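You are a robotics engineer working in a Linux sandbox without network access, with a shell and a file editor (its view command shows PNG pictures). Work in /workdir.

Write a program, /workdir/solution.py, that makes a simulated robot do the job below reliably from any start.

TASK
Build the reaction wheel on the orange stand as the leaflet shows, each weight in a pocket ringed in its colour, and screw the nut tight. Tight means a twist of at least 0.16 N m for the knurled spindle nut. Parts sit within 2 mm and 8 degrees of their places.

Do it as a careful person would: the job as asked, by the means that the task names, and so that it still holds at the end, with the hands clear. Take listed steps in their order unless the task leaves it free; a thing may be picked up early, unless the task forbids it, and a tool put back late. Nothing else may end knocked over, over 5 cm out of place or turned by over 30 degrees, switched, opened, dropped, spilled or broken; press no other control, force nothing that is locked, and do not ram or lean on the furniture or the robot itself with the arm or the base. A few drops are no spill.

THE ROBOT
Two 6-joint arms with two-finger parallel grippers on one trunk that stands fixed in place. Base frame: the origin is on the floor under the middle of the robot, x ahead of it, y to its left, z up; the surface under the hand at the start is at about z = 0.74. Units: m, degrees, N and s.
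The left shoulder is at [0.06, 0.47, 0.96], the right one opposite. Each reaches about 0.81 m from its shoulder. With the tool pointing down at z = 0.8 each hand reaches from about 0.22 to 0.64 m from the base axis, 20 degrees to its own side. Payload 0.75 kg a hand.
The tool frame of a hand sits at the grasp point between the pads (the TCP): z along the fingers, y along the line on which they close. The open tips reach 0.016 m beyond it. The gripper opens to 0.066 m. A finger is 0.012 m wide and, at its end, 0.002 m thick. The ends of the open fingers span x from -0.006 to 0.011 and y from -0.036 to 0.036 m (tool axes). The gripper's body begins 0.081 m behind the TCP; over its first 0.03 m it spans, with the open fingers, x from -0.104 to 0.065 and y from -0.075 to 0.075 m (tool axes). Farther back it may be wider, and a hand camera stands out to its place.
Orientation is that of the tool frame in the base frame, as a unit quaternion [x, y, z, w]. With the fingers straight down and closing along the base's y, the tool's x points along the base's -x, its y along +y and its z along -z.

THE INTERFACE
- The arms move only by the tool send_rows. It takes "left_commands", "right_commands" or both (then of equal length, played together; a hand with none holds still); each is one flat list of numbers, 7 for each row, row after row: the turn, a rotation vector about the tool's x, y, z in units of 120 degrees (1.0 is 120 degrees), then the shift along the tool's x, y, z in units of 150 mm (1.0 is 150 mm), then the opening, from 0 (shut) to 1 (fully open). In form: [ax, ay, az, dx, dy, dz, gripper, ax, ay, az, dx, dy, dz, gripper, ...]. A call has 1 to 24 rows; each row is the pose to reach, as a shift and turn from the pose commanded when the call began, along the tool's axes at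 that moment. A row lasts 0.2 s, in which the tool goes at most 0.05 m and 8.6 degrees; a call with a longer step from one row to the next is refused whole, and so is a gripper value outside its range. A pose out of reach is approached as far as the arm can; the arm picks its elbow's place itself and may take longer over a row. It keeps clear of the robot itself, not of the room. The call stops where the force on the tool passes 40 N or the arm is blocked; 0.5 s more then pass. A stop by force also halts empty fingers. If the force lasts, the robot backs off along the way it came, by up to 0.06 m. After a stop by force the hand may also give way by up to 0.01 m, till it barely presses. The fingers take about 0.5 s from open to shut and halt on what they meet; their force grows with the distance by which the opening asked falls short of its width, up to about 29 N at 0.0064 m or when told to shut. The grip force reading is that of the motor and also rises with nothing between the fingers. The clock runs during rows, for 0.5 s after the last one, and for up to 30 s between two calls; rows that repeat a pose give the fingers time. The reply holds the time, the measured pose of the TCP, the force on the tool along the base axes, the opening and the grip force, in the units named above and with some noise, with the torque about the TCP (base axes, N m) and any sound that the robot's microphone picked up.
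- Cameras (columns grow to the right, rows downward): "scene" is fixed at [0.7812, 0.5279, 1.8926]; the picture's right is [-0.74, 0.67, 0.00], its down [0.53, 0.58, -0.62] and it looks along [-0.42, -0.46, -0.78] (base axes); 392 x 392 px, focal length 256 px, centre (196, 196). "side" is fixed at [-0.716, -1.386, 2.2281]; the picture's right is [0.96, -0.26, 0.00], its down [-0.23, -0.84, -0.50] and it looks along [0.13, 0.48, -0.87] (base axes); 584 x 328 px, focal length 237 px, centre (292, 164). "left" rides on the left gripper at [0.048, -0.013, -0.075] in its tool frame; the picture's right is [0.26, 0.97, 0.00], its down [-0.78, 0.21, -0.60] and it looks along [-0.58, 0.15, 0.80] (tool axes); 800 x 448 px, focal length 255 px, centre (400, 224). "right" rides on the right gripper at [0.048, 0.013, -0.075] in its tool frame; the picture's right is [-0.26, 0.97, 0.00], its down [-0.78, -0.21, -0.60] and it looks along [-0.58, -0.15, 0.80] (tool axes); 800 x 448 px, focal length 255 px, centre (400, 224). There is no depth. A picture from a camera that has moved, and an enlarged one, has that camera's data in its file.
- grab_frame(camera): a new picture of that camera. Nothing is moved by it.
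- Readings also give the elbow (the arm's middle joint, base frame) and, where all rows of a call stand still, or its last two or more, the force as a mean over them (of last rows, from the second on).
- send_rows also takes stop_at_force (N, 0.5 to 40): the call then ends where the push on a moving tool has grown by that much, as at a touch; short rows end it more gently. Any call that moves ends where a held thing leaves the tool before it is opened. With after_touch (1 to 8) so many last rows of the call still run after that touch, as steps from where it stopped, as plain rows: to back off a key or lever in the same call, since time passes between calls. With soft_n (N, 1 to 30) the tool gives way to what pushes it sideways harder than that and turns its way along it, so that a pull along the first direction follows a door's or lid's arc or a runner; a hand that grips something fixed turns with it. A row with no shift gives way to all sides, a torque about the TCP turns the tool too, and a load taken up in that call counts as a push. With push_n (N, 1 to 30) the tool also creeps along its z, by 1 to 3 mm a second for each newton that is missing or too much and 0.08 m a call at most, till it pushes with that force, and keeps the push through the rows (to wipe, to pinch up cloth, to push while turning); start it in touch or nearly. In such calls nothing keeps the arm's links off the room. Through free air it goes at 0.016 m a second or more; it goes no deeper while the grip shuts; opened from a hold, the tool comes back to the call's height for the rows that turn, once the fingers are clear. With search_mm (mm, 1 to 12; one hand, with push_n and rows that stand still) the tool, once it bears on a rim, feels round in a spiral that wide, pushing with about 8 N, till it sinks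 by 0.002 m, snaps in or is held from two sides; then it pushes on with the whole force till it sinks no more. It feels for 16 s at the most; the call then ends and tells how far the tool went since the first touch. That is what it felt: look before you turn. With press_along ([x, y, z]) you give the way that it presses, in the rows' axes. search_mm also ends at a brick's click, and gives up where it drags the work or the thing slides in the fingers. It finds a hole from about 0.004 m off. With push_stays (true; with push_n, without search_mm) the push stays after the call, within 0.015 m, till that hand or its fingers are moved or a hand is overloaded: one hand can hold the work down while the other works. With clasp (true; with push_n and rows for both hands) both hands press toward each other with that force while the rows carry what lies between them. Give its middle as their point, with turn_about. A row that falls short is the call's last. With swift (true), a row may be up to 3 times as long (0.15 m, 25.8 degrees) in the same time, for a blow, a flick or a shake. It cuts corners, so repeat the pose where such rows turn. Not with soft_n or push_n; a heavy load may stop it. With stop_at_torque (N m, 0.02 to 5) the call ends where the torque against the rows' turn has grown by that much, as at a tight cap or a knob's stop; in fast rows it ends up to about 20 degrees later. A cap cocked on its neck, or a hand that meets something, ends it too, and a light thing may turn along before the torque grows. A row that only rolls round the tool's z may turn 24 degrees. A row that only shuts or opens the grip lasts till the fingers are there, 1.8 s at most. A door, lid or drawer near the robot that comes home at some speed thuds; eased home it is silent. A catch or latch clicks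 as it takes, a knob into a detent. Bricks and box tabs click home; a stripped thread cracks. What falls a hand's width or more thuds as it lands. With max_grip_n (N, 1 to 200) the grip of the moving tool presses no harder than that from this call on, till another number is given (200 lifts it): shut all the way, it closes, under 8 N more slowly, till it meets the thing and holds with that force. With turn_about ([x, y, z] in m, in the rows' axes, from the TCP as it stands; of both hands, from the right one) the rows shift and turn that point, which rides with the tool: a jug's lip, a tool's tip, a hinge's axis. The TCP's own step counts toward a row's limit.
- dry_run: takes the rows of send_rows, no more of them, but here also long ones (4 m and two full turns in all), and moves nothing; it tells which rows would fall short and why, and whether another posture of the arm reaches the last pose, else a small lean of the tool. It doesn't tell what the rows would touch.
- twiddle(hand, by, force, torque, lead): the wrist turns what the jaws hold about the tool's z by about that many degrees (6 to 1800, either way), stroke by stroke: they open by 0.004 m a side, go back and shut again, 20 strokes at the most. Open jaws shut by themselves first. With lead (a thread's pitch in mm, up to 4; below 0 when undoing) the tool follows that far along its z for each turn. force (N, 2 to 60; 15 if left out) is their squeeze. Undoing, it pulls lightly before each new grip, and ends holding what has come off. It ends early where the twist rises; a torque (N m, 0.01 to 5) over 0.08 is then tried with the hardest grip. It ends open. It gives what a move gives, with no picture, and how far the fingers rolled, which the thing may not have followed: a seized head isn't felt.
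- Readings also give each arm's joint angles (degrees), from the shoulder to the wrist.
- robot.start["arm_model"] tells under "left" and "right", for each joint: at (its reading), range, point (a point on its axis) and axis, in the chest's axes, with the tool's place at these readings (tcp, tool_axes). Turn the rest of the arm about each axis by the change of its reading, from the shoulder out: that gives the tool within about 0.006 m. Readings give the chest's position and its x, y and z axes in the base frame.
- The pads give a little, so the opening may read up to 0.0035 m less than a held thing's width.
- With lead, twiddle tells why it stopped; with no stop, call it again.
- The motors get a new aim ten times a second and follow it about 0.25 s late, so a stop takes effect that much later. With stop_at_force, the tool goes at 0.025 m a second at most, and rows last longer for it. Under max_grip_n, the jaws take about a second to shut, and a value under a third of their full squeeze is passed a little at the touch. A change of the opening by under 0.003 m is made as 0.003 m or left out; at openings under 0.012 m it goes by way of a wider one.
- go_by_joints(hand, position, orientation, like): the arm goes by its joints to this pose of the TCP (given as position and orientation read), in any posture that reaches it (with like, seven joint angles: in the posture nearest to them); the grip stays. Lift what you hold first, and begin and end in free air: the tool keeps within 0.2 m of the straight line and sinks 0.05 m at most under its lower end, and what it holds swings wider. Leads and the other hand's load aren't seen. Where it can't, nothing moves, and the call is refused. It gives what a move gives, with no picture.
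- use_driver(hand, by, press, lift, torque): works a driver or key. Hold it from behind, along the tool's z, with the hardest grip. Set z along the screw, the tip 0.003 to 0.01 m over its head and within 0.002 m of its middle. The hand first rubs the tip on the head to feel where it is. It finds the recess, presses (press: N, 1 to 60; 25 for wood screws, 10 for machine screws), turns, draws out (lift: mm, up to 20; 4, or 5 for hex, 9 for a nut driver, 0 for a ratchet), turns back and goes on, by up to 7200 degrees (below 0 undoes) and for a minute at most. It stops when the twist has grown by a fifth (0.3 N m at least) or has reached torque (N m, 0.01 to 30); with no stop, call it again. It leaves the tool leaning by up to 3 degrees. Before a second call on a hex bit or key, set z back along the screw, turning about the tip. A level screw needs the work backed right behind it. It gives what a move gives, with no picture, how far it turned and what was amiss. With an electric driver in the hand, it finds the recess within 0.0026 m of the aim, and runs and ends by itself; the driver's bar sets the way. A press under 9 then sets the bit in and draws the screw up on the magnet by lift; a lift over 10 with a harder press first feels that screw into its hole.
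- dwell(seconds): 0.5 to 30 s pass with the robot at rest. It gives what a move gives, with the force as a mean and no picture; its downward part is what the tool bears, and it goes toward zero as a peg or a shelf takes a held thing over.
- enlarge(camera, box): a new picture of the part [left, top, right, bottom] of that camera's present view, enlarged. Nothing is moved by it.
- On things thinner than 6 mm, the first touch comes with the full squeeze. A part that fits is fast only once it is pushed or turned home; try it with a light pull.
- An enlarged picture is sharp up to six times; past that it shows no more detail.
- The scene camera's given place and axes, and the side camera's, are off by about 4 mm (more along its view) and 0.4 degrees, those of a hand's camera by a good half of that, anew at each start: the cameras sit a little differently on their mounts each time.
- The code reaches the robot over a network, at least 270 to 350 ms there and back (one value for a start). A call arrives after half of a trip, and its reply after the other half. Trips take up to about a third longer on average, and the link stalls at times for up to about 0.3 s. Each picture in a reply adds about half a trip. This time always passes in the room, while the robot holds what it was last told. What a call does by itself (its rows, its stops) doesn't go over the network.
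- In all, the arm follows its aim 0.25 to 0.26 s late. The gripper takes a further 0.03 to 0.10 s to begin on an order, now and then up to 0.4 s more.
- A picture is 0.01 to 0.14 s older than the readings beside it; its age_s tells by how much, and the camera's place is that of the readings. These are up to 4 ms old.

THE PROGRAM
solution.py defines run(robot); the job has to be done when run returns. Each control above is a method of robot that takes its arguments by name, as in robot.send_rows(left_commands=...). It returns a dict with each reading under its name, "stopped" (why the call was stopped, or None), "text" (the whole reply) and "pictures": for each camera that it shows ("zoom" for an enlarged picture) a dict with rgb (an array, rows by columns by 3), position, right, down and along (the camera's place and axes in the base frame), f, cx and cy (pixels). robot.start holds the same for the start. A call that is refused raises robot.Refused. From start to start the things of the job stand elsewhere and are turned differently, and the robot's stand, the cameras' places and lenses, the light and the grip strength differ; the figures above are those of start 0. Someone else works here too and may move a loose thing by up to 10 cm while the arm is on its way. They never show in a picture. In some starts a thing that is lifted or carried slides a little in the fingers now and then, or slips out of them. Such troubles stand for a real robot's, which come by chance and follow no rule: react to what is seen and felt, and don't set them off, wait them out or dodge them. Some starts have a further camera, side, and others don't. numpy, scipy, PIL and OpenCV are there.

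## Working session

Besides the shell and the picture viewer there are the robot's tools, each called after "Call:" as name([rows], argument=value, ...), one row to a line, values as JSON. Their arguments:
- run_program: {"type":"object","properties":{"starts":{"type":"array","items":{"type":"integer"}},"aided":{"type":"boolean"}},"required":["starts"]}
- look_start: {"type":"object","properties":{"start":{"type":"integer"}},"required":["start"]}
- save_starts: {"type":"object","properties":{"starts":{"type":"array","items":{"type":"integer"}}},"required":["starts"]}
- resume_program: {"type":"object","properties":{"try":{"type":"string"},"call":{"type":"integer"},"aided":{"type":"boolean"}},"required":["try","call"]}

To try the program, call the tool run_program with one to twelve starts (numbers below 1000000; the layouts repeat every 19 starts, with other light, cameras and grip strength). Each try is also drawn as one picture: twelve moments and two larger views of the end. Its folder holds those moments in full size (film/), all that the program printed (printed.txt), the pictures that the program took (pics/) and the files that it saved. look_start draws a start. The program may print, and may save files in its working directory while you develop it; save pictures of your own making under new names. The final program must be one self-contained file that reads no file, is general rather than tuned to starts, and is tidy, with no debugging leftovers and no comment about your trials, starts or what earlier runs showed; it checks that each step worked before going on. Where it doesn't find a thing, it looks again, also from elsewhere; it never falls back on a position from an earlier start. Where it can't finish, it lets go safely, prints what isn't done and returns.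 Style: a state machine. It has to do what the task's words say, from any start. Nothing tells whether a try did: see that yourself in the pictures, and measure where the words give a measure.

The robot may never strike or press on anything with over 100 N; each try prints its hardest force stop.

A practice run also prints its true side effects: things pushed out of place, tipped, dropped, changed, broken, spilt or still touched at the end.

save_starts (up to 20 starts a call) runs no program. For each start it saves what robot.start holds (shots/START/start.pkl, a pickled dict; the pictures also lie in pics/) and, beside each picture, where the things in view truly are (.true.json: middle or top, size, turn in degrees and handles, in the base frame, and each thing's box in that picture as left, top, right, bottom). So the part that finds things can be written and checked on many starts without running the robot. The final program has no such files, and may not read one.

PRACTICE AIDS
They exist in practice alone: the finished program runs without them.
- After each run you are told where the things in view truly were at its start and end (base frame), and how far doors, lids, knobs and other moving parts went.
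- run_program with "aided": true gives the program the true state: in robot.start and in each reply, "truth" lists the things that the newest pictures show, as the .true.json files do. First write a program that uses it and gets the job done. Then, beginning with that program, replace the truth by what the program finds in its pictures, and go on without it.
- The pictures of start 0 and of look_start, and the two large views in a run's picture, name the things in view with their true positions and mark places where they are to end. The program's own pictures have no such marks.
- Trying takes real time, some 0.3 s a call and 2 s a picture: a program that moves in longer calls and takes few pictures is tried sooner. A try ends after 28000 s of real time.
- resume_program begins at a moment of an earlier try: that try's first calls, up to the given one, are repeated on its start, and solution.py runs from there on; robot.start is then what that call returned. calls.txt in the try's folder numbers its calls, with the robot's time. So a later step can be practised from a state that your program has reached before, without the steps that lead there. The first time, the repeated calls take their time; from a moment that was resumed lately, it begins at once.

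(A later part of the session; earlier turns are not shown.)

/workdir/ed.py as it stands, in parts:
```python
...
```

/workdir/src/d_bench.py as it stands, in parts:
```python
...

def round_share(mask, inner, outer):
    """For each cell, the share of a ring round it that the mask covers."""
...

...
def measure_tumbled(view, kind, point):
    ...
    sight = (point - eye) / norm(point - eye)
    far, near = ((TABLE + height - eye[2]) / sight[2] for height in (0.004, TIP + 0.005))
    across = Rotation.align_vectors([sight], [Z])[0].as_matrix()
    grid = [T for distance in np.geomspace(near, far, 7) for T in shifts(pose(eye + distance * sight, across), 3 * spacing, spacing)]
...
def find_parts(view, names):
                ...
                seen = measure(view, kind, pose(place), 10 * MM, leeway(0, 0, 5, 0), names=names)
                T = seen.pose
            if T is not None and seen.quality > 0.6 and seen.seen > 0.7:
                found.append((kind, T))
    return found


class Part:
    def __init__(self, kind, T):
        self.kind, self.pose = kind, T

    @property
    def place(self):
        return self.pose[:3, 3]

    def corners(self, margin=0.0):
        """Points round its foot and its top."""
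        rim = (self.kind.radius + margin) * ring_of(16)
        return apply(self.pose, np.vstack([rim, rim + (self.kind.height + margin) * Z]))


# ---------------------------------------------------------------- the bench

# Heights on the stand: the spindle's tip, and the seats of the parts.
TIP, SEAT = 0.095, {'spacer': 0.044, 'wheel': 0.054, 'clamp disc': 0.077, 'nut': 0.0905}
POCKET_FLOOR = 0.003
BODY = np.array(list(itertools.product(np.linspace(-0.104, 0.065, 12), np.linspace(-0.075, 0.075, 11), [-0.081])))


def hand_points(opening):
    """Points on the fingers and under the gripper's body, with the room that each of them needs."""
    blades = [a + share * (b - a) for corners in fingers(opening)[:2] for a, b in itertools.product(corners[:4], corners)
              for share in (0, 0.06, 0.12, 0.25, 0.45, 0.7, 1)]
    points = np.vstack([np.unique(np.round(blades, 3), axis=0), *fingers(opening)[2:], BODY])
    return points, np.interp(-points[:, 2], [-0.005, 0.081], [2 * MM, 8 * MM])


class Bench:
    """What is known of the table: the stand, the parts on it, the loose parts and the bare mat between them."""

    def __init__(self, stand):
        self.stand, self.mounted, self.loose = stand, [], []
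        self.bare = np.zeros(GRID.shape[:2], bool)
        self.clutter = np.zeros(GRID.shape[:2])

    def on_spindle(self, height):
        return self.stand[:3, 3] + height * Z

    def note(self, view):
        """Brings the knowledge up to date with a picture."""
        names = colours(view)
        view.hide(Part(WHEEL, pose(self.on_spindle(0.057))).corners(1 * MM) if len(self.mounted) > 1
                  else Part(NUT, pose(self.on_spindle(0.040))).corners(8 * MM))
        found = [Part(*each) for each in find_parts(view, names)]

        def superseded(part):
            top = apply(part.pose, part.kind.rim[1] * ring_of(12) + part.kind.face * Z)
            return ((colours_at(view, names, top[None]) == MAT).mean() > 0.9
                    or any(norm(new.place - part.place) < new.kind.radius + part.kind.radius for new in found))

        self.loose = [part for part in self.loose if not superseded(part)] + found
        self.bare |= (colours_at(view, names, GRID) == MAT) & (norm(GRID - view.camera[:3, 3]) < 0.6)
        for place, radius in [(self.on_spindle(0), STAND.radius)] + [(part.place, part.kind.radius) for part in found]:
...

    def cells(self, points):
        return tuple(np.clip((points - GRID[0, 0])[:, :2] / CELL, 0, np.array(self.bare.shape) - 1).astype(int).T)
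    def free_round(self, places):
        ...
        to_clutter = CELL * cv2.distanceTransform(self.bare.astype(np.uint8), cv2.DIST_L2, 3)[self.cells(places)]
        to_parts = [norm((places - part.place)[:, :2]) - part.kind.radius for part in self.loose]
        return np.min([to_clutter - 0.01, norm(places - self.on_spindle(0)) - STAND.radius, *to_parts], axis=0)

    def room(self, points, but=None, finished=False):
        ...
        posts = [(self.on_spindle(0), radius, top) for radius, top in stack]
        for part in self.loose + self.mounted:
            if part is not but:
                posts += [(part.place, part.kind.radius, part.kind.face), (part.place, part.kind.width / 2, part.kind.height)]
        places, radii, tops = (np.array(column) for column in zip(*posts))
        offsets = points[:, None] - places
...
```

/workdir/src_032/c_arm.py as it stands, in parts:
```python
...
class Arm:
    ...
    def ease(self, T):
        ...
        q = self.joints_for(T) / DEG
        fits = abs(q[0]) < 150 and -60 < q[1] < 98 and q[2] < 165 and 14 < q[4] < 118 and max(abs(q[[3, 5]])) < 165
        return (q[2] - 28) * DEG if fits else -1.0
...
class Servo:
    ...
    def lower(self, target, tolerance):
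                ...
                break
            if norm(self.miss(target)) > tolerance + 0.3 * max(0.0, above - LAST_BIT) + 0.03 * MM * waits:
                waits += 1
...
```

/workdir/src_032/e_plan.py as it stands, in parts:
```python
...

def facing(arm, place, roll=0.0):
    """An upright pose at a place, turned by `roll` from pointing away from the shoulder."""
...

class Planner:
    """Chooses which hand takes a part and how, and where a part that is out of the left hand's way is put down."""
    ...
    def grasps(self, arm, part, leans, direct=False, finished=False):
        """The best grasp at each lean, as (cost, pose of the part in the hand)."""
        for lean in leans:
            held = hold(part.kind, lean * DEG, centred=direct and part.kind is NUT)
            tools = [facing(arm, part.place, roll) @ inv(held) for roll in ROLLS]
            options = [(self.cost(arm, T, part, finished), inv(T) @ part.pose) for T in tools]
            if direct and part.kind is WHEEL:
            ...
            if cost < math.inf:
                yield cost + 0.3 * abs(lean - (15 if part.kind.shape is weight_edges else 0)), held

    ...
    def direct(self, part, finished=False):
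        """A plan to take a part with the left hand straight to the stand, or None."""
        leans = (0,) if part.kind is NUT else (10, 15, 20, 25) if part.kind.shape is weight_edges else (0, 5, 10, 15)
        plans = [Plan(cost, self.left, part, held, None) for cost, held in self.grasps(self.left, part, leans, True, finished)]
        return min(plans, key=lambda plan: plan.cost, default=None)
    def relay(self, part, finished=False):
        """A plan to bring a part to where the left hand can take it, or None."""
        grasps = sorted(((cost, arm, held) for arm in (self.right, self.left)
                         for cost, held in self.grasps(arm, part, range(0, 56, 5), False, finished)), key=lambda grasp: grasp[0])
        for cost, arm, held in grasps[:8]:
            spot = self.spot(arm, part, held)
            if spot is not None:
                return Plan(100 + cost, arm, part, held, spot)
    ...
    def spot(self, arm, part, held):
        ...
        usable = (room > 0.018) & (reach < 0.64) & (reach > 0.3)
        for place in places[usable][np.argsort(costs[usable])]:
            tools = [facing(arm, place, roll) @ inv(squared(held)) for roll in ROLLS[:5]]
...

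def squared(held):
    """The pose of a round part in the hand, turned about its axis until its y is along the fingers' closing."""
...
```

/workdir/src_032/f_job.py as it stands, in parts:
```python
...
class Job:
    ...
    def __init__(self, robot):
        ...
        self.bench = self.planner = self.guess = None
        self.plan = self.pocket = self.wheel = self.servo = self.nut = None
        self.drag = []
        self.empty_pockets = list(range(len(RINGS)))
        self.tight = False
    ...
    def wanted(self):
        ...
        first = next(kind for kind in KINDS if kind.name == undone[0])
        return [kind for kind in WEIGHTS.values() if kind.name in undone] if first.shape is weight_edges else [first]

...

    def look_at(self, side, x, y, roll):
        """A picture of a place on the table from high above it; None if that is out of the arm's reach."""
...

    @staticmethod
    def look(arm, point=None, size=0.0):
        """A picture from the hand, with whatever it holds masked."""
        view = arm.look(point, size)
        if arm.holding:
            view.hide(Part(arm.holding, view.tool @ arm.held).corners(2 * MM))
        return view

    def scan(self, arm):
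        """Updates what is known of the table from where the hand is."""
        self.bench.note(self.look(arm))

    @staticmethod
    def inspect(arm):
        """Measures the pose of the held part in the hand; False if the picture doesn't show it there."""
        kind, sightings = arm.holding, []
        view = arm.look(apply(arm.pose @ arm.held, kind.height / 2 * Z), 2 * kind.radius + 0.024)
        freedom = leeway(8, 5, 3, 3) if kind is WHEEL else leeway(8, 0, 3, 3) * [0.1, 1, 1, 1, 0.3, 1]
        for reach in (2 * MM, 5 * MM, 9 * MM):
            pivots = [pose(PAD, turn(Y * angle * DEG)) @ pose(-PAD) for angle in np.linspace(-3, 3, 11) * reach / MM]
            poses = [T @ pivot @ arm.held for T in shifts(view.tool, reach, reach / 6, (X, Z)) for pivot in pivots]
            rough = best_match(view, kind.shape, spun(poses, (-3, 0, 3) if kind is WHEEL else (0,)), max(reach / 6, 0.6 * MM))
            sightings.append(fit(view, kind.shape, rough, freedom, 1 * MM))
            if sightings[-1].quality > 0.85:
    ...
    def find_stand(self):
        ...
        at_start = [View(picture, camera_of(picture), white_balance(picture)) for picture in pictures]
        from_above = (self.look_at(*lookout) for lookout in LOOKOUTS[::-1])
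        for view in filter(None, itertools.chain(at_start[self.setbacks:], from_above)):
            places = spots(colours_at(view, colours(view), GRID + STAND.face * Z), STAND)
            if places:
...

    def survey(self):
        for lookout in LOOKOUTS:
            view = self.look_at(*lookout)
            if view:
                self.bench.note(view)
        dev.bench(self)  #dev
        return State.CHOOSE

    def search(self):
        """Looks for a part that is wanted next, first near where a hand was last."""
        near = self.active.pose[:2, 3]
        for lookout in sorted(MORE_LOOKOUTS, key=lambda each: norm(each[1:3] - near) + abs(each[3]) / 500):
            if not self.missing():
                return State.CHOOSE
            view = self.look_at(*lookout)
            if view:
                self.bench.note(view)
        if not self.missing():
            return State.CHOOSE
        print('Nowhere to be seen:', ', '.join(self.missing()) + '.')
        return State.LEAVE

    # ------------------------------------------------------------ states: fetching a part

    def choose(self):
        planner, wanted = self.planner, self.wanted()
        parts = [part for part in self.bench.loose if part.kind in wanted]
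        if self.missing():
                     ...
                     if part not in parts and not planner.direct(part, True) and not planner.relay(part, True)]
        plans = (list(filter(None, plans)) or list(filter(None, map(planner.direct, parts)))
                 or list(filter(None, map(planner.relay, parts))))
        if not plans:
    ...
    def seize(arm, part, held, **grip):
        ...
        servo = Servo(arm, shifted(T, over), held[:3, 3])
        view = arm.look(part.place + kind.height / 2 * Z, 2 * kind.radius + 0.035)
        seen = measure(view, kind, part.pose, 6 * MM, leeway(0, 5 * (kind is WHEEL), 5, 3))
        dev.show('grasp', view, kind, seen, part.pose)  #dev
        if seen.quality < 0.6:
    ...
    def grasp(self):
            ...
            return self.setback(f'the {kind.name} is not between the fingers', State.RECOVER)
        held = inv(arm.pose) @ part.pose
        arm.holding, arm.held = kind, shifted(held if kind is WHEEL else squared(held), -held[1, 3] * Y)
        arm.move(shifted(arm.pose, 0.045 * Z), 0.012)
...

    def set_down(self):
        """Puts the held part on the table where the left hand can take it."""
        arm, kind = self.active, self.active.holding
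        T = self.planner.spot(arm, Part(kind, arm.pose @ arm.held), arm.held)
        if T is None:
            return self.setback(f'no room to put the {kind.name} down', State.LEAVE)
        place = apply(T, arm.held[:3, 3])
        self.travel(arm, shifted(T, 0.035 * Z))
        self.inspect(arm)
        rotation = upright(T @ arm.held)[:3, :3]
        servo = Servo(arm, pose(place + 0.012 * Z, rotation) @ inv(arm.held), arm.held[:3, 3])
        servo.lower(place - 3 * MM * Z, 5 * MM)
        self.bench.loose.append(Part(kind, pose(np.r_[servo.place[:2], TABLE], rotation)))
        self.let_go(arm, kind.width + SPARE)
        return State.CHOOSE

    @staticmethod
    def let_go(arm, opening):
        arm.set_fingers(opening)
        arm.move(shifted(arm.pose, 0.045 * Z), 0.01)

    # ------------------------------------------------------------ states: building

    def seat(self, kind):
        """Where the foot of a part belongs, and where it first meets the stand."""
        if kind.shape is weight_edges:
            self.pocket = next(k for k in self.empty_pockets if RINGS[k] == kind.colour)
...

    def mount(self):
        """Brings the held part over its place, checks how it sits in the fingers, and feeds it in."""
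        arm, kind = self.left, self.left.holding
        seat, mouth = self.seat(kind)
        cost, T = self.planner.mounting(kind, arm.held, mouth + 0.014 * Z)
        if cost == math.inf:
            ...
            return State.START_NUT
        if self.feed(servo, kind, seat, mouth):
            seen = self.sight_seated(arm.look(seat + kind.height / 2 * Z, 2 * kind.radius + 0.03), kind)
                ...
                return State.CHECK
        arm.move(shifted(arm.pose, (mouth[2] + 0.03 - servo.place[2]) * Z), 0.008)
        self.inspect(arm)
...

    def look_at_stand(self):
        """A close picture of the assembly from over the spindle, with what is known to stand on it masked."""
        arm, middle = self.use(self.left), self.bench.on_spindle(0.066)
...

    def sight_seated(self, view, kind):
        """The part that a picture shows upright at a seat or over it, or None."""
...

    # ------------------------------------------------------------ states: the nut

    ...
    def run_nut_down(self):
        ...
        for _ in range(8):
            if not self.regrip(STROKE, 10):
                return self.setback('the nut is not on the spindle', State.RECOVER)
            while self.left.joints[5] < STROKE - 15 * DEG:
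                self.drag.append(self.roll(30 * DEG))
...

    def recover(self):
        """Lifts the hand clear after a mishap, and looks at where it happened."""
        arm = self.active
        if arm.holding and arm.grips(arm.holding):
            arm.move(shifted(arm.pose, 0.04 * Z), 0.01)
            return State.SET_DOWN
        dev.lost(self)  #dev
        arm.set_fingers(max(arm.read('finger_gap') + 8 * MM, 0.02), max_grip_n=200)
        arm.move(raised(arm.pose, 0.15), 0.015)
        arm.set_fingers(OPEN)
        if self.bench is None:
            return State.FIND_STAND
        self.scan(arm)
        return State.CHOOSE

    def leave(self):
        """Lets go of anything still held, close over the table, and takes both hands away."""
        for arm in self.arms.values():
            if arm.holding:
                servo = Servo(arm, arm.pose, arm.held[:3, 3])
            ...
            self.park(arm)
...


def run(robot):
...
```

```bash
cd /workdir && python3 - <<'E'
from ed import *
# ---- bench
sub('d_bench',('''                T = seen.pose
            if T is not None and seen.quality > 0.6 and seen.seen > 0.7:
                found.append((kind, T))
''','''                T = seen.pose
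            if T is not None and seen.quality > 0.6 and seen.seen > 0.7:
                if not is_weight(kind) or measure_lying(view, kind, place + kind.face * Z).quality < seen.quality + 0.05:
                    found.append((kind, T))
'''),
('''def round_share(''','''def is_weight(kind):
    return kind.shape is weight_edges


def round_share('''),
('''    far, near = ((TABLE + height - eye[2]) / sight[2] for height in (0.004, TIP + 0.005))
''','''    far, near = (max((TABLE + height - eye[2]) / sight[2], 0.06) for height in (0.004, TIP + 0.005))
'''))
between('d_bench','class Part:','# ---------------------------------------------------------------- the bench','''class Part:
    """A thing of some kind at a pose, which has its origin in the middle of the foot."""

    def __init__(self, kind, T):
        self.kind, self.pose = kind, T

    @property
    def place(self):
        return self.pose[:3, 3]

    @property
    def middle(self):
        return apply(self.pose, self.kind.height / 2 * Z)

    @property
    def flipped(self):
        """Its pose when the top is taken for the foot."""
        return self.pose @ pose(self.kind.height * Z, turn(Y * math.pi))

    @property
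    def stray(self):
        """Whether it does anything but stand level on the table."""
        return tilt_of(self.pose) > 3 * DEG or self.place[2] > TABLE + 5 * MM

    @property
    def toppled(self):
        return tilt_of(self.pose) > 25 * DEG

    def corners(self, margin=0.0):
        """Points round its foot and its top."""
        rim = (self.kind.radius + margin) * ring_of(16)
        return apply(self.pose, np.vstack([rim, rim + (self.kind.height + margin) * Z]))

    def posts(self):
        """Upright cylinders that enclose it, as (point on the axis, radius, height of the top over that point)."""
        if tilt_of(self.pose) > 5 * DEG:
            offsets = self.corners() - self.middle
            return [(self.middle, norm(offsets[:, :2]).max(), offsets[:, 2].max())]
        return [(self.place, self.kind.radius, self.kind.face), (self.place, self.kind.width / 2, self.kind.height)]

    def overlaps(self, other):
        return norm(self.middle - other.middle) < 0.8 * (self.kind.radius + other.kind.radius)

    def shows(self, view, names, colour, heights=(1.0,)):
        """The share of it that has some colour in a picture, taken at these fractions of the height of its face."""
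        ring = np.mean(self.kind.rim) * ring_of(12)
        points = apply(self.pose, np.array([ring + height * self.kind.face * Z for height in heights]))
        return np.isin(colours_at(view, names, points), (colour, ORANGE if colour == YELLOW else colour)).mean()


''')
between('d_bench','    def note(self, view):','        self.bare |= (colours_at','''    def note(self, view):
        """Brings the knowledge up to date with a picture."""
        names, view = colours(view), view.copy()
        view.hide(Part(WHEEL, pose(self.on_spindle(0.057))).corners(1 * MM) if len(self.mounted) > 1
                  else Part(NUT, pose(self.on_spindle(0.040))).corners(8 * MM))
        strays = [part for part in self.loose if part.stray]
        found = [part for part in itertools.starmap(Part, find_parts(view, names)) if not any(map(part.overlaps, strays))]
        unchanged = [part for part in self.loose if part not in strays and not any(map(part.overlaps, found))
                     and part.shows(view, names, MAT) < 0.9]
        self.loose = strays + unchanged + found
''')
sub('d_bench',('''    def cells(self, points):''','''    def identify(self, view, kind, point):
        """Takes in the part that an enlarged picture shows about a point, however it lies."""
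        options = [(measure_tumbled(view, kind, point), 0.8)] + [(measure_lying(view, kind, point), 0.7) for _ in range(is_weight(kind))]
        seen, bar = max(options, key=lambda option: option[0].quality - option[1])
        names, part = colours(view), Part(kind, seen.pose)
        dev.show('stray', view, kind, seen, pose(point))  #dev
        if seen.quality < bar or seen.seen < 0.6 or part.shows(view, names, kind.colour, (0.1, 0.3, 0.5, 0.7, 0.9)) < 0.3:
            return
        T = part.flipped if kind.reversible and seen.pose[2, 2] < 0 else seen.pose
        T = yellow_first(view, names, T) if kind is WHEEL else T
        if T is None:
            return
        part.pose = upright(T) if tilt_of(T) < 4 * DEG else T
        height, sight = part.corners()[:, 2].min() - TABLE, part.middle - view.camera[:3, 3]
        if height < 7 * MM:
            part.pose = shifted(part.pose, -height * sight / sight[2])
        borne = height < 0.025 or norm((part.middle - self.on_spindle(0))[:2]) < WHEEL.radius + kind.radius
        known = any(other.kind is kind and part.overlaps(other) for other in self.loose + self.mounted)
        if borne and not known and self.bare[self.cells(part.middle[None])].all():
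            self.loose.append(part)

    def cells(self, points):'''),
('''        to_parts = [norm((places - part.place)[:, :2]) - part.kind.radius for part in self.loose]
''','''        to_parts = [norm((places - place)[:, :2]) - radius for part in self.loose for place, radius, _ in part.posts()]
'''),
('''        for part in self.loose + self.mounted:
            if part is not but:
                posts += [(part.place, part.kind.radius, part.kind.face), (part.place, part.kind.width / 2, part.kind.height)]
''','''        posts += [post for part in self.loose + self.mounted if part is not but for post in part.posts()]
'''),
('''BODY = np.array(list(itertools.product(np.linspace(-0.104, 0.065, 12), np.linspace(-0.075, 0.075, 11), [-0.081])))
''','''# Points on the front and the sides of the gripper's body.
BODY = MM * np.array([(x, y, z) for x in np.linspace(-104, 65, 12) for y in np.linspace(-75, 75, 11) for z in (-81, -110, -140)
                      if z == -81 or x in (-104, 65) or abs(y) == 75])
'''))
sub('d_bench',('''        options = [(measure_tumbled(view, kind, point), 0.8)] + [(measure_lying(view, kind, point), 0.7) for _ in range(is_weight(kind))]
''','''        options = [(measure_tumbled(view, kind, point), 0.8)]
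        if is_weight(kind):
            options.append((measure_lying(view, kind, point), 0.7))
'''))
# ---- arm
sub('c_arm',('tolerance + 0.3 * max(0.0, above - LAST_BIT) + 0.03 * MM * waits','tolerance * (1 + (waits / 12) ** 2) + 0.3 * max(0.0, above - LAST_BIT)'),
('and 14 < q[4] < 118 and max(abs(q[[3, 5]])) < 165','and abs(q[3]) < 165 and 14 < q[4] < 118 and abs(q[5]) < 165'))
# ---- planner
between('e_plan','def facing(','class Planner','''def lean_of(held):
    return math.atan2(-held[0, 2], -held[2, 2])


def squared(held, less=0.0):
    """The pose of a round part in the hand with its y along the fingers' closing, taken to lean `less` than it does."""
    lean = lean_of(held)
    return pose(held[:3, 3], (turn(-Y * (lean - math.copysign(less, lean))) @ FINGERS_DOWN).T)


def facing(arm, place, roll=0.0):
    """An upright pose at a place, turned by `roll` from pointing away from the shoulder."""
    return pose(place, turn(Z * (bearing(arm.side, place) + roll)))


def handles(arm, part):
    """The pose of a round part, spun or flipped in each way in which the fingers may close along its y."""
    slant = part.pose[:3, :3] @ upright(part.pose)[:3, :3].T
    if not part.toppled:
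        return [pose(part.place, slant @ facing(arm, part.place, roll)[:3, :3]) for roll in ROLLS]
    level = Part(part.kind, pose(part.place, slant @ turn(Z * math.atan2(part.pose[1, 2], part.pose[0, 2]))))
    return spun([level.pose] + [level.flipped] * part.kind.reversible, (0, 180))


def strain(arm, T):
    """What it costs the arm to work at pose T and to come to it from above; infinite if it cannot."""
    ease, rolls = min(arm.ease(T), arm.ease(raised(T, 0.15))), np.abs(arm.joints_for(T)[3::2]) / DEG
    return math.inf if ease < 0 or rolls[0] > 65 else max(0.0, 12 - ease / DEG) + 0.05 * rolls.sum()


''')
between('e_plan','def squared(held):',None,'')
sub('e_plan',('''        for lean in leans:
            held = hold(part.kind, lean * DEG, centred=direct and part.kind is NUT)
            tools = [facing(arm, part.place, roll) @ inv(held) for roll in ROLLS]
''','''        tips, ground = np.vstack(fingers(part.kind.width + SPARE)), part.corners()[:, 2].min() + 2 * MM
        for lean in leans:
            held = hold(part.kind, lean * DEG, centred=direct and part.kind is NUT)
            tools = [handle @ inv(held) for handle in handles(arm, part)]
            tools = [shifted(T, max(0.0, ground - apply(T, tips)[:, 2].min()) * Z) for T in tools]
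'''),
('15 if part.kind.shape is weight_edges else 0','15 if is_weight(part.kind) else 0'),
('''        leans = (0,) if part.kind is NUT else (10, 15, 20, 25) if part.kind.shape is weight_edges else (0, 5, 10, 15)
''','''        if part.toppled:
            return None
        leans = (0,) if part.kind is NUT else (10, 15, 20, 25) if is_weight(part.kind) else (0, 5, 10, 15)
'''),
('''        grasps = sorted(((cost, arm, held) for arm in (self.right, self.left)
                         for cost, held in self.grasps(arm, part, range(0, 56, 5), False, finished)), key=lambda grasp: grasp[0])
        for cost, arm, held in grasps[:8]:
            spot = self.spot(arm, part, held)
''','''        leans = range(-70, 71, 5) if part.toppled else range(0, 56, 5)
        grasps = sorted(((cost, arm, held) for arm in (self.right, self.left)
                         for cost, held in self.grasps(arm, part, leans, False, finished)), key=lambda grasp: grasp[0])
        for cost, arm, held in grasps[:8]:
            spot = self.spot(arm, part, foot_out(part.kind, held))
'''),
('''def facing(arm''','''def foot_out(kind, held):
    """The pose of a part in the hand, with the end that points away from the hand taken for its foot."""
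    return Part(kind, held).flipped if held[2, 2] > 0 else held


def facing(arm'''))
between('e_plan','        for place in places[usable]',None,'''        # A weight that is held across the fingers is put down a little aslant, and rights itself.
        crosswise = is_weight(part.kind) and not -10 * DEG < lean_of(held) < 30 * DEG
        ways = list(itertools.product(np.arange(-150, 151, 30) * DEG, (0, 10, 20)) if crosswise else zip(ROLLS[:5], [0] * 5))
        for place in places[usable][np.argsort(costs[usable])]:
            tools = [(facing(arm, place, roll) @ inv(squared(held, slant * DEG)), slant) for roll, slant in ways]
            cost, T = min(((self.cost(arm, T, part) + 0.3 * slant, T) for T, slant in tools), key=lambda option: option[0])
            if cost < (22 if crosswise else 15) and self.direct(Part(part.kind, upright(T @ held)), finished=True):
                return T
        return None
''')
# ---- job
sub('f_job',('kind.shape is weight_edges','is_weight(kind)'),('first.shape is weight_edges','is_weight(first)'),
('''        self.plan = self.pocket = self.wheel = self.servo = self.nut = None
        self.drag = []
''','''        self.plan = self.wheel = self.servo = self.nut = None
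        self.drag, self.visits = [], Counter()
'''))
between('f_job','    def look_at(self','    @staticmethod\n    def look(','''    def go_to_lookout(self, side, x, y, roll):
        """Brings a hand high over a place on the table, and returns its arm; None if that is out of reach."""
        T = viewpoint(self.arms[side], np.array([x, y, TABLE]), 0.23, roll=roll)
        if T is None:
            return None
        arm = self.use(self.arms[side])
        if arm.pose[2, 3] < TABLE + 0.14:
            arm.move(raised(arm.pose, 0.15))
        arm.move(T, opening=OPEN)
        return arm

''')
between('f_job','    def scan(self, arm):','    @staticmethod\n    def inspect','''    def scan(self, arm):
        """Updates what is known of the table from where the hand is, and returns the picture."""
        view = self.look(arm)
        self.bench.note(view)
        return view

    def hunt(self, arm):
        """Scans the table, and looks closely at whatever might be a missing part that has tumbled."""
        view = self.scan(arm)
        for kind in KINDS:
            for point in self.bench.patches(view, kind)[:4] if kind.name in self.missing() else ():
                if kind.name in self.missing():
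                    self.bench.identify(arm.look(point, 3 * kind.radius + 0.035), kind, point)

''')
sub('f_job',('''        from_above = (self.look_at(*lookout) for lookout in LOOKOUTS[::-1])
        for view in filter(None, itertools.chain(at_start[self.setbacks:], from_above)):
''','''        from_above = (arm.look() for arm in itertools.starmap(self.go_to_lookout, LOOKOUTS[::-1]) if arm)
        for view in itertools.chain(at_start[self.setbacks:], from_above):
'''))
between('f_job','    def survey(self):','    # ------------------------------------------------------------ states: fetching','''    def survey(self):
        for arm in filter(None, itertools.starmap(self.go_to_lookout, LOOKOUTS)):
            self.scan(arm)
        dev.bench(self)  #dev
        return State.CHOOSE

    def search(self):
        """Looks for the parts that are missing: from where the hand is, then from lookouts, the near and new ones first."""
        def remoteness(lookout):
            side, x, y, roll = lookout
            return (norm(self.active.pose[:2, 3] - (x, y)) + abs(roll) / 700 + 0.08 * (side != self.active.side)
                    + 0.1 * self.visits[lookout])

        self.hunt(self.active)
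        for lookout in sorted(MORE_LOOKOUTS, key=remoteness):
            if not self.missing():
                break
            self.visits[lookout] += 1
            if self.go_to_lookout(*lookout):
                self.hunt(self.active)
        if self.missing():
            print('Nowhere to be seen:', ', '.join(self.missing()) + '.')
            return State.LEAVE
        dev.bench(self)  #dev
        return State.CHOOSE

''')
sub('f_job',('''        plans = (list(filter(None, plans)) or list(filter(None, map(planner.direct, parts)))
''','''        # Whatever has tumbled may be in the way, so it is taken first.
        plans += [planner.direct(part) or planner.relay(part) for part in parts if part.stray]
        plans = (list(filter(None, plans)) or list(filter(None, map(planner.direct, parts)))
'''),
('''        seen = measure(view, kind, part.pose, 6 * MM, leeway(0, 5 * (kind is WHEEL), 5, 3))
''','''        freedom = leeway(6 * (tilt_of(part.pose) > 3 * DEG), 5 * (kind is WHEEL), 5, 3)
        seen = measure(view, kind, part.pose, 6 * MM, freedom, names=colours(view) if part.toppled else None)
'''),
('view = arm.look(part.place + kind.height / 2 * Z, 2 * kind.radius + 0.035)','view = arm.look(part.middle, 2 * kind.radius + 0.035)'),
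('''        held = inv(arm.pose) @ part.pose
''','''        held = foot_out(kind, inv(arm.pose) @ part.pose)
'''))
between('f_job','    def set_down(self):','    @staticmethod\n    def let_go','''    def set_down(self):
        """Puts the held part on the table where the left hand can take it."""
        arm, kind = self.active, self.active.holding
        T = self.planner.spot(arm, Part(kind, arm.pose @ arm.held), arm.held)
        if T is None:
            return self.setback(f'no room to put the {kind.name} down', State.LEAVE)
        place = apply(T, arm.held[:3, 3])
        self.travel(arm, raised(T, 0.09))
        self.scan(arm)
        if self.bench.free_round(place[None]) < kind.radius + 0.012:
            return self.setback(f'something is where the {kind.name} was to stand', State.SET_DOWN)
        arm.move(shifted(T, 0.035 * Z))
        before = arm.held
        self.inspect(arm)
        self.put_down(arm, pose(place, (T @ before)[:3, :3]) @ inv(arm.held))
        return State.CHOOSE

    def put_down(self, arm, T):
        """Lowers the held part toward tool pose T till something bears it, and lets go."""
        kind, foot = arm.holding, arm.held[:3, 3]
        servo = Servo(arm, shifted(T, 0.012 * Z), foot)
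        servo.lower(np.r_[apply(T, foot)[:2], TABLE - 3 * MM], 5 * MM)
        self.bench.loose.append(Part(kind, pose(np.r_[servo.place[:2], TABLE], upright(T @ arm.held)[:3, :3])))
        self.let_go(arm, kind.width + SPARE)

''')
between('f_job','    def seat(self, kind):','    def mount(self):','''    def pockets(self, kind):
        """The empty pockets for a weight, those of its own colour first; for other parts, just None."""
        return sorted(self.empty_pockets, key=lambda k: RINGS[k] != kind.colour) if is_weight(kind) else [None]

    def seat(self, kind, pocket):
        """Where the foot of a part belongs, and where it first meets the stand."""
        if is_weight(kind):
            return apply(self.wheel.pose, POCKETS[pocket] + np.outer([POCKET_FLOOR, WHEEL.face], Z))
        return self.bench.on_spindle(SEAT[kind.name]), self.bench.on_spindle(TIP)

''')
sub('f_job',('''        seat, mouth = self.seat(kind)
        cost, T =''','''        pocket = self.pockets(kind)[0]
        seat, mouth = self.seat(kind, pocket)
        cost, T ='''),
('''            seat, mouth = self.seat(kind)
        servo.point''','''            seat, mouth = self.seat(kind, pocket)
        servo.point'''))
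between('f_job','        if self.feed(servo, kind, seat, mouth):','        arm.move(shifted(arm.pose, (mouth[2] + 0.03','''        if self.feed(servo, kind, seat, mouth) and (pocket is None or self.in_pocket(arm, mouth)):
            self.let_go(arm, kind.width + 8 * MM)
            return State.CHECK
''')
sub('f_job',('''    def look_at_stand(self):''','''    @staticmethod
    def in_pocket(arm, mouth):
        """Whether a picture bears out that the held weight is upright, with its foot below the mouth of a pocket."""
        view = arm.look(mouth + 5 * MM * Z, 0.045)
        seen = fit(view, cap_edges, view.tool @ arm.held, leeway(4, 0, 2, 2), 1.5 * MM)
        dev.show('in', view, arm.holding._replace(shape=cap_edges), seen, view.tool @ arm.held)  #dev
        return seen.quality > 0.55 and tilt_of(seen.pose) < 10 * DEG and seen.pose[2, 3] < mouth[2] - 2 * MM

    def look_at_stand(self):'''),
('A close picture of the assembly from over the spindle, with what is known to stand on it masked.','A close picture of the assembly from over the spindle.'))
between('f_job','    def sight_seated(self','    # ------------------------------------------------------------ states: the nut','''    def sight_seated(self, view, kind, seat, mouth):
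        """The part that a picture shows upright at a seat or, failing that, over it; or None."""
        rotation, names = self.bench.stand[:3, :3] @ turn(Z * 90 * DEG), colours(view)
        shape = cap_edges if is_weight(kind) else kind.shape
        freedom = leeway(1, 5, 2, 3) if kind is WHEEL else leeway(3, 0, 1, 1)
        for highest, bar in ((2.5 * MM, 0.7), (mouth[2] - seat[2] + 2 * MM, 0.55)):
            poses = [pose(seat + height * Z, rotation) for height in np.arange(-2 * MM, highest, MM)]
            rough = best_match(view, shape, spun(poses, range(-14, 15, 2) if kind is WHEEL else (0,)), MM)
            seen = fit(view, shape, rough, freedom, 1.5 * MM)
            dev.show('check', view, kind._replace(shape=shape), seen, pose(seat, rotation))  #dev
            part = Part(kind, upright(seen.pose))
            in_line = norm((part.place - seat)[:2]) < 2.5 * MM and tilt_of(seen.pose) < 8 * DEG
            if seen.quality > bar and in_line and (not is_weight(kind) or part.shows(view, names, kind.colour) > 0.5):
                return part
        return None

    def check(self):
        """Looks whether the part that left the fingers last sits in its place."""
        kind, view = self.plan.part.kind, self.look_at_stand()
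        if is_weight(kind) and not self.find_wheel(view):
            return self.setback('the wheel is not to be seen', State.CHECK)
        for pocket in self.pockets(kind):
            seat, mouth = self.seat(kind, pocket)
            part = self.sight_seated(view, kind, seat, mouth)
            if part and not any(other.kind is kind and part.overlaps(other) for other in self.bench.loose):
                break
        else:
            return self.setback(f'the {kind.name} is not in its place', State.SEARCH)
        if kind is NUT:
            self.nut = part
            return State.RUN_NUT_DOWN
        if part.place[2] > seat[2] + (4.5 * MM if is_weight(kind) else 2.5 * MM) or (is_weight(kind) and RINGS[pocket] != kind.colour):
            self.bench.loose.append(part)
            return self.setback(f'the {kind.name} sits wrongly', State.CHOOSE)
        self.bench.mounted.append(part)
        if kind is WHEEL:
            self.wheel = part
        elif is_weight(kind):
            self.empty_pockets.remove(pocket)
        return State.CHOOSE

''')
sub('f_job',('''            if not self.regrip(STROKE, 10):
                return self.setback''','''            if not self.regrip(STROKE, 10):
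                self.nut = None
                return self.setback'''))
between('f_job','    def recover(self):','def run(robot):','''    def recover(self):
        """Lifts the hand clear after a mishap, and goes to look at where it happened."""
        arm = self.active
        if arm.holding and arm.grips(arm.holding):
            arm.move(shifted(arm.pose, 0.04 * Z), 0.01)
            return State.SET_DOWN
        dev.lost(self)  #dev
        arm.set_fingers(min(max(arm.read('finger_gap') + 8 * MM, 0.02), OPEN), max_grip_n=200)
        arm.move(raised(arm.pose, 0.15), 0.015)
        arm.set_fingers(OPEN)
        if self.bench is None:
            return State.FIND_STAND
        if self.nut:
            return State.RUN_NUT_DOWN
        over_stand = norm((arm.pose[:3, 3] - self.bench.on_spindle(0))[:2]) < STAND.radius
        return State.CHECK if over_stand and self.plan and self.plan.part.kind.name in self.missing() else State.SEARCH

    def leave(self):
        """Puts down anything that is still held, and takes both hands away."""
        arm = self.active
        if arm.holding:
            T = self.planner.spot(arm, Part(arm.holding, arm.pose @ arm.held), arm.held)
            T = shifted(arm.pose, -0.012 * Z) if T is None else T
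            self.travel(arm, shifted(T, 0.035 * Z))
            self.put_down(arm, T)
        for arm in self.arms.values():
            self.park(arm)
        return State.DONE


''')
E
grep -n "weight_edges" src/[def]*.py; python3 build.py dev "job.setbacks>12"; cat > tt8.py <<'E'
__name__='x';exec(open('/workdir/fv.py').read())
K={k.name:k for k in KINDS};R={}
for run in range(7,19):
    F=load(f'030_start{run}')
    for i,e in enumerate(F):
        if e['tag']=='check' and 'weight' in e['kind'] and F[i-1]['tag']=='wheel' and F[i-1]['npic']==e['npic']:
            v=view(e);k=K[e['kind']];R.setdefault(k.name,[]).append(round(Part(k,upright(e['pose'])).shows(v,colours(v),k.colour),2))
for k in R:print(k,len(R[k]),sorted(R[k])[:10])
E
python3 tt8.py
```

```text
src/d_bench.py:12:WEIGHTS = {colour: Kind(f'{name} weight', colour, weight_edges, 0.007, 0.020, (0, 0.0045), 0.020, 0.014, 0.011, True)
src/d_bench.py:22:    return kind.shape is weight_edges
1699 lines
brass weight 24 [np.float64(1.0), np.float64(1.0), np.float64(1.0), np.float64(1.0), np.float64(1.0), np.float64(1.0), np.float64(1.0), np.float64(1.0), np.float64(1.0), np.float64(1.0)]
steel weight 46 [np.float64(1.0), np.float64(1.0), np.float64(1.0), np.float64(1.0), np.float64(1.0), np.float64(1.0), np.float64(1.0), np.float64(1.0), np.float64(1.0), np.float64(1.0)]
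red weight 24 [np.float64(1.0), np.float64(1.0), np.float64(1.0), np.float64(1.0), np.float64(1.0), np.float64(1.0), np.float64(1.0), np.float64(1.0), np.float64(1.0), np.float64(1.0)]
```

```bash
cd /workdir && cat > src/x14.py <<'E'

# sabotage: let a carried part fall now and then
_play=Arm.play;_sab=dict(left=None,count=0,rng=None,was=None)
def play(self,path,opening=None,**options):
    S=_sab
    if S['rng'] is None:S['rng']=np.random.default_rng(int(abs(self.robot.start['left_position'][0]*1e4+self.robot.start['right_position'][1]*1e5))+SEED)
    if self.holding is None:S['was']=None
    elif S['was'] is None:
        S['was']=1;S['left']=int(S['rng'].integers(3,26)) if S['count']<4 and S['rng'].random()<(PW if is_weight(self.holding) else PO) else None
    if self.holding and S['left'] is not None and len(path)>1:
        if len(path)>S['left']:
            k=S['left'];S['left']=None;S['count']+=1;kind=self.holding
            if k:_play(self,path[:k],opening,**options)
            self.holding=None;_play(self,path[k:k+3],kind.width+0.005);self.holding=kind
            dev.p('  !! SABOTAGE',kind.name,apply(dev.world(),self.pose[:3,3])/MM);self.opening=0.0
            return _play(self,[self.command]*4)
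        S['left']-=len(path)
    return _play(self,path,opening,**options)
Arm.play=play;SEED=0;PW=0.4;PO=0.2
E
X=x14 python3 build.py dev "job.setbacks>16"
```

```text
1718 lines
```

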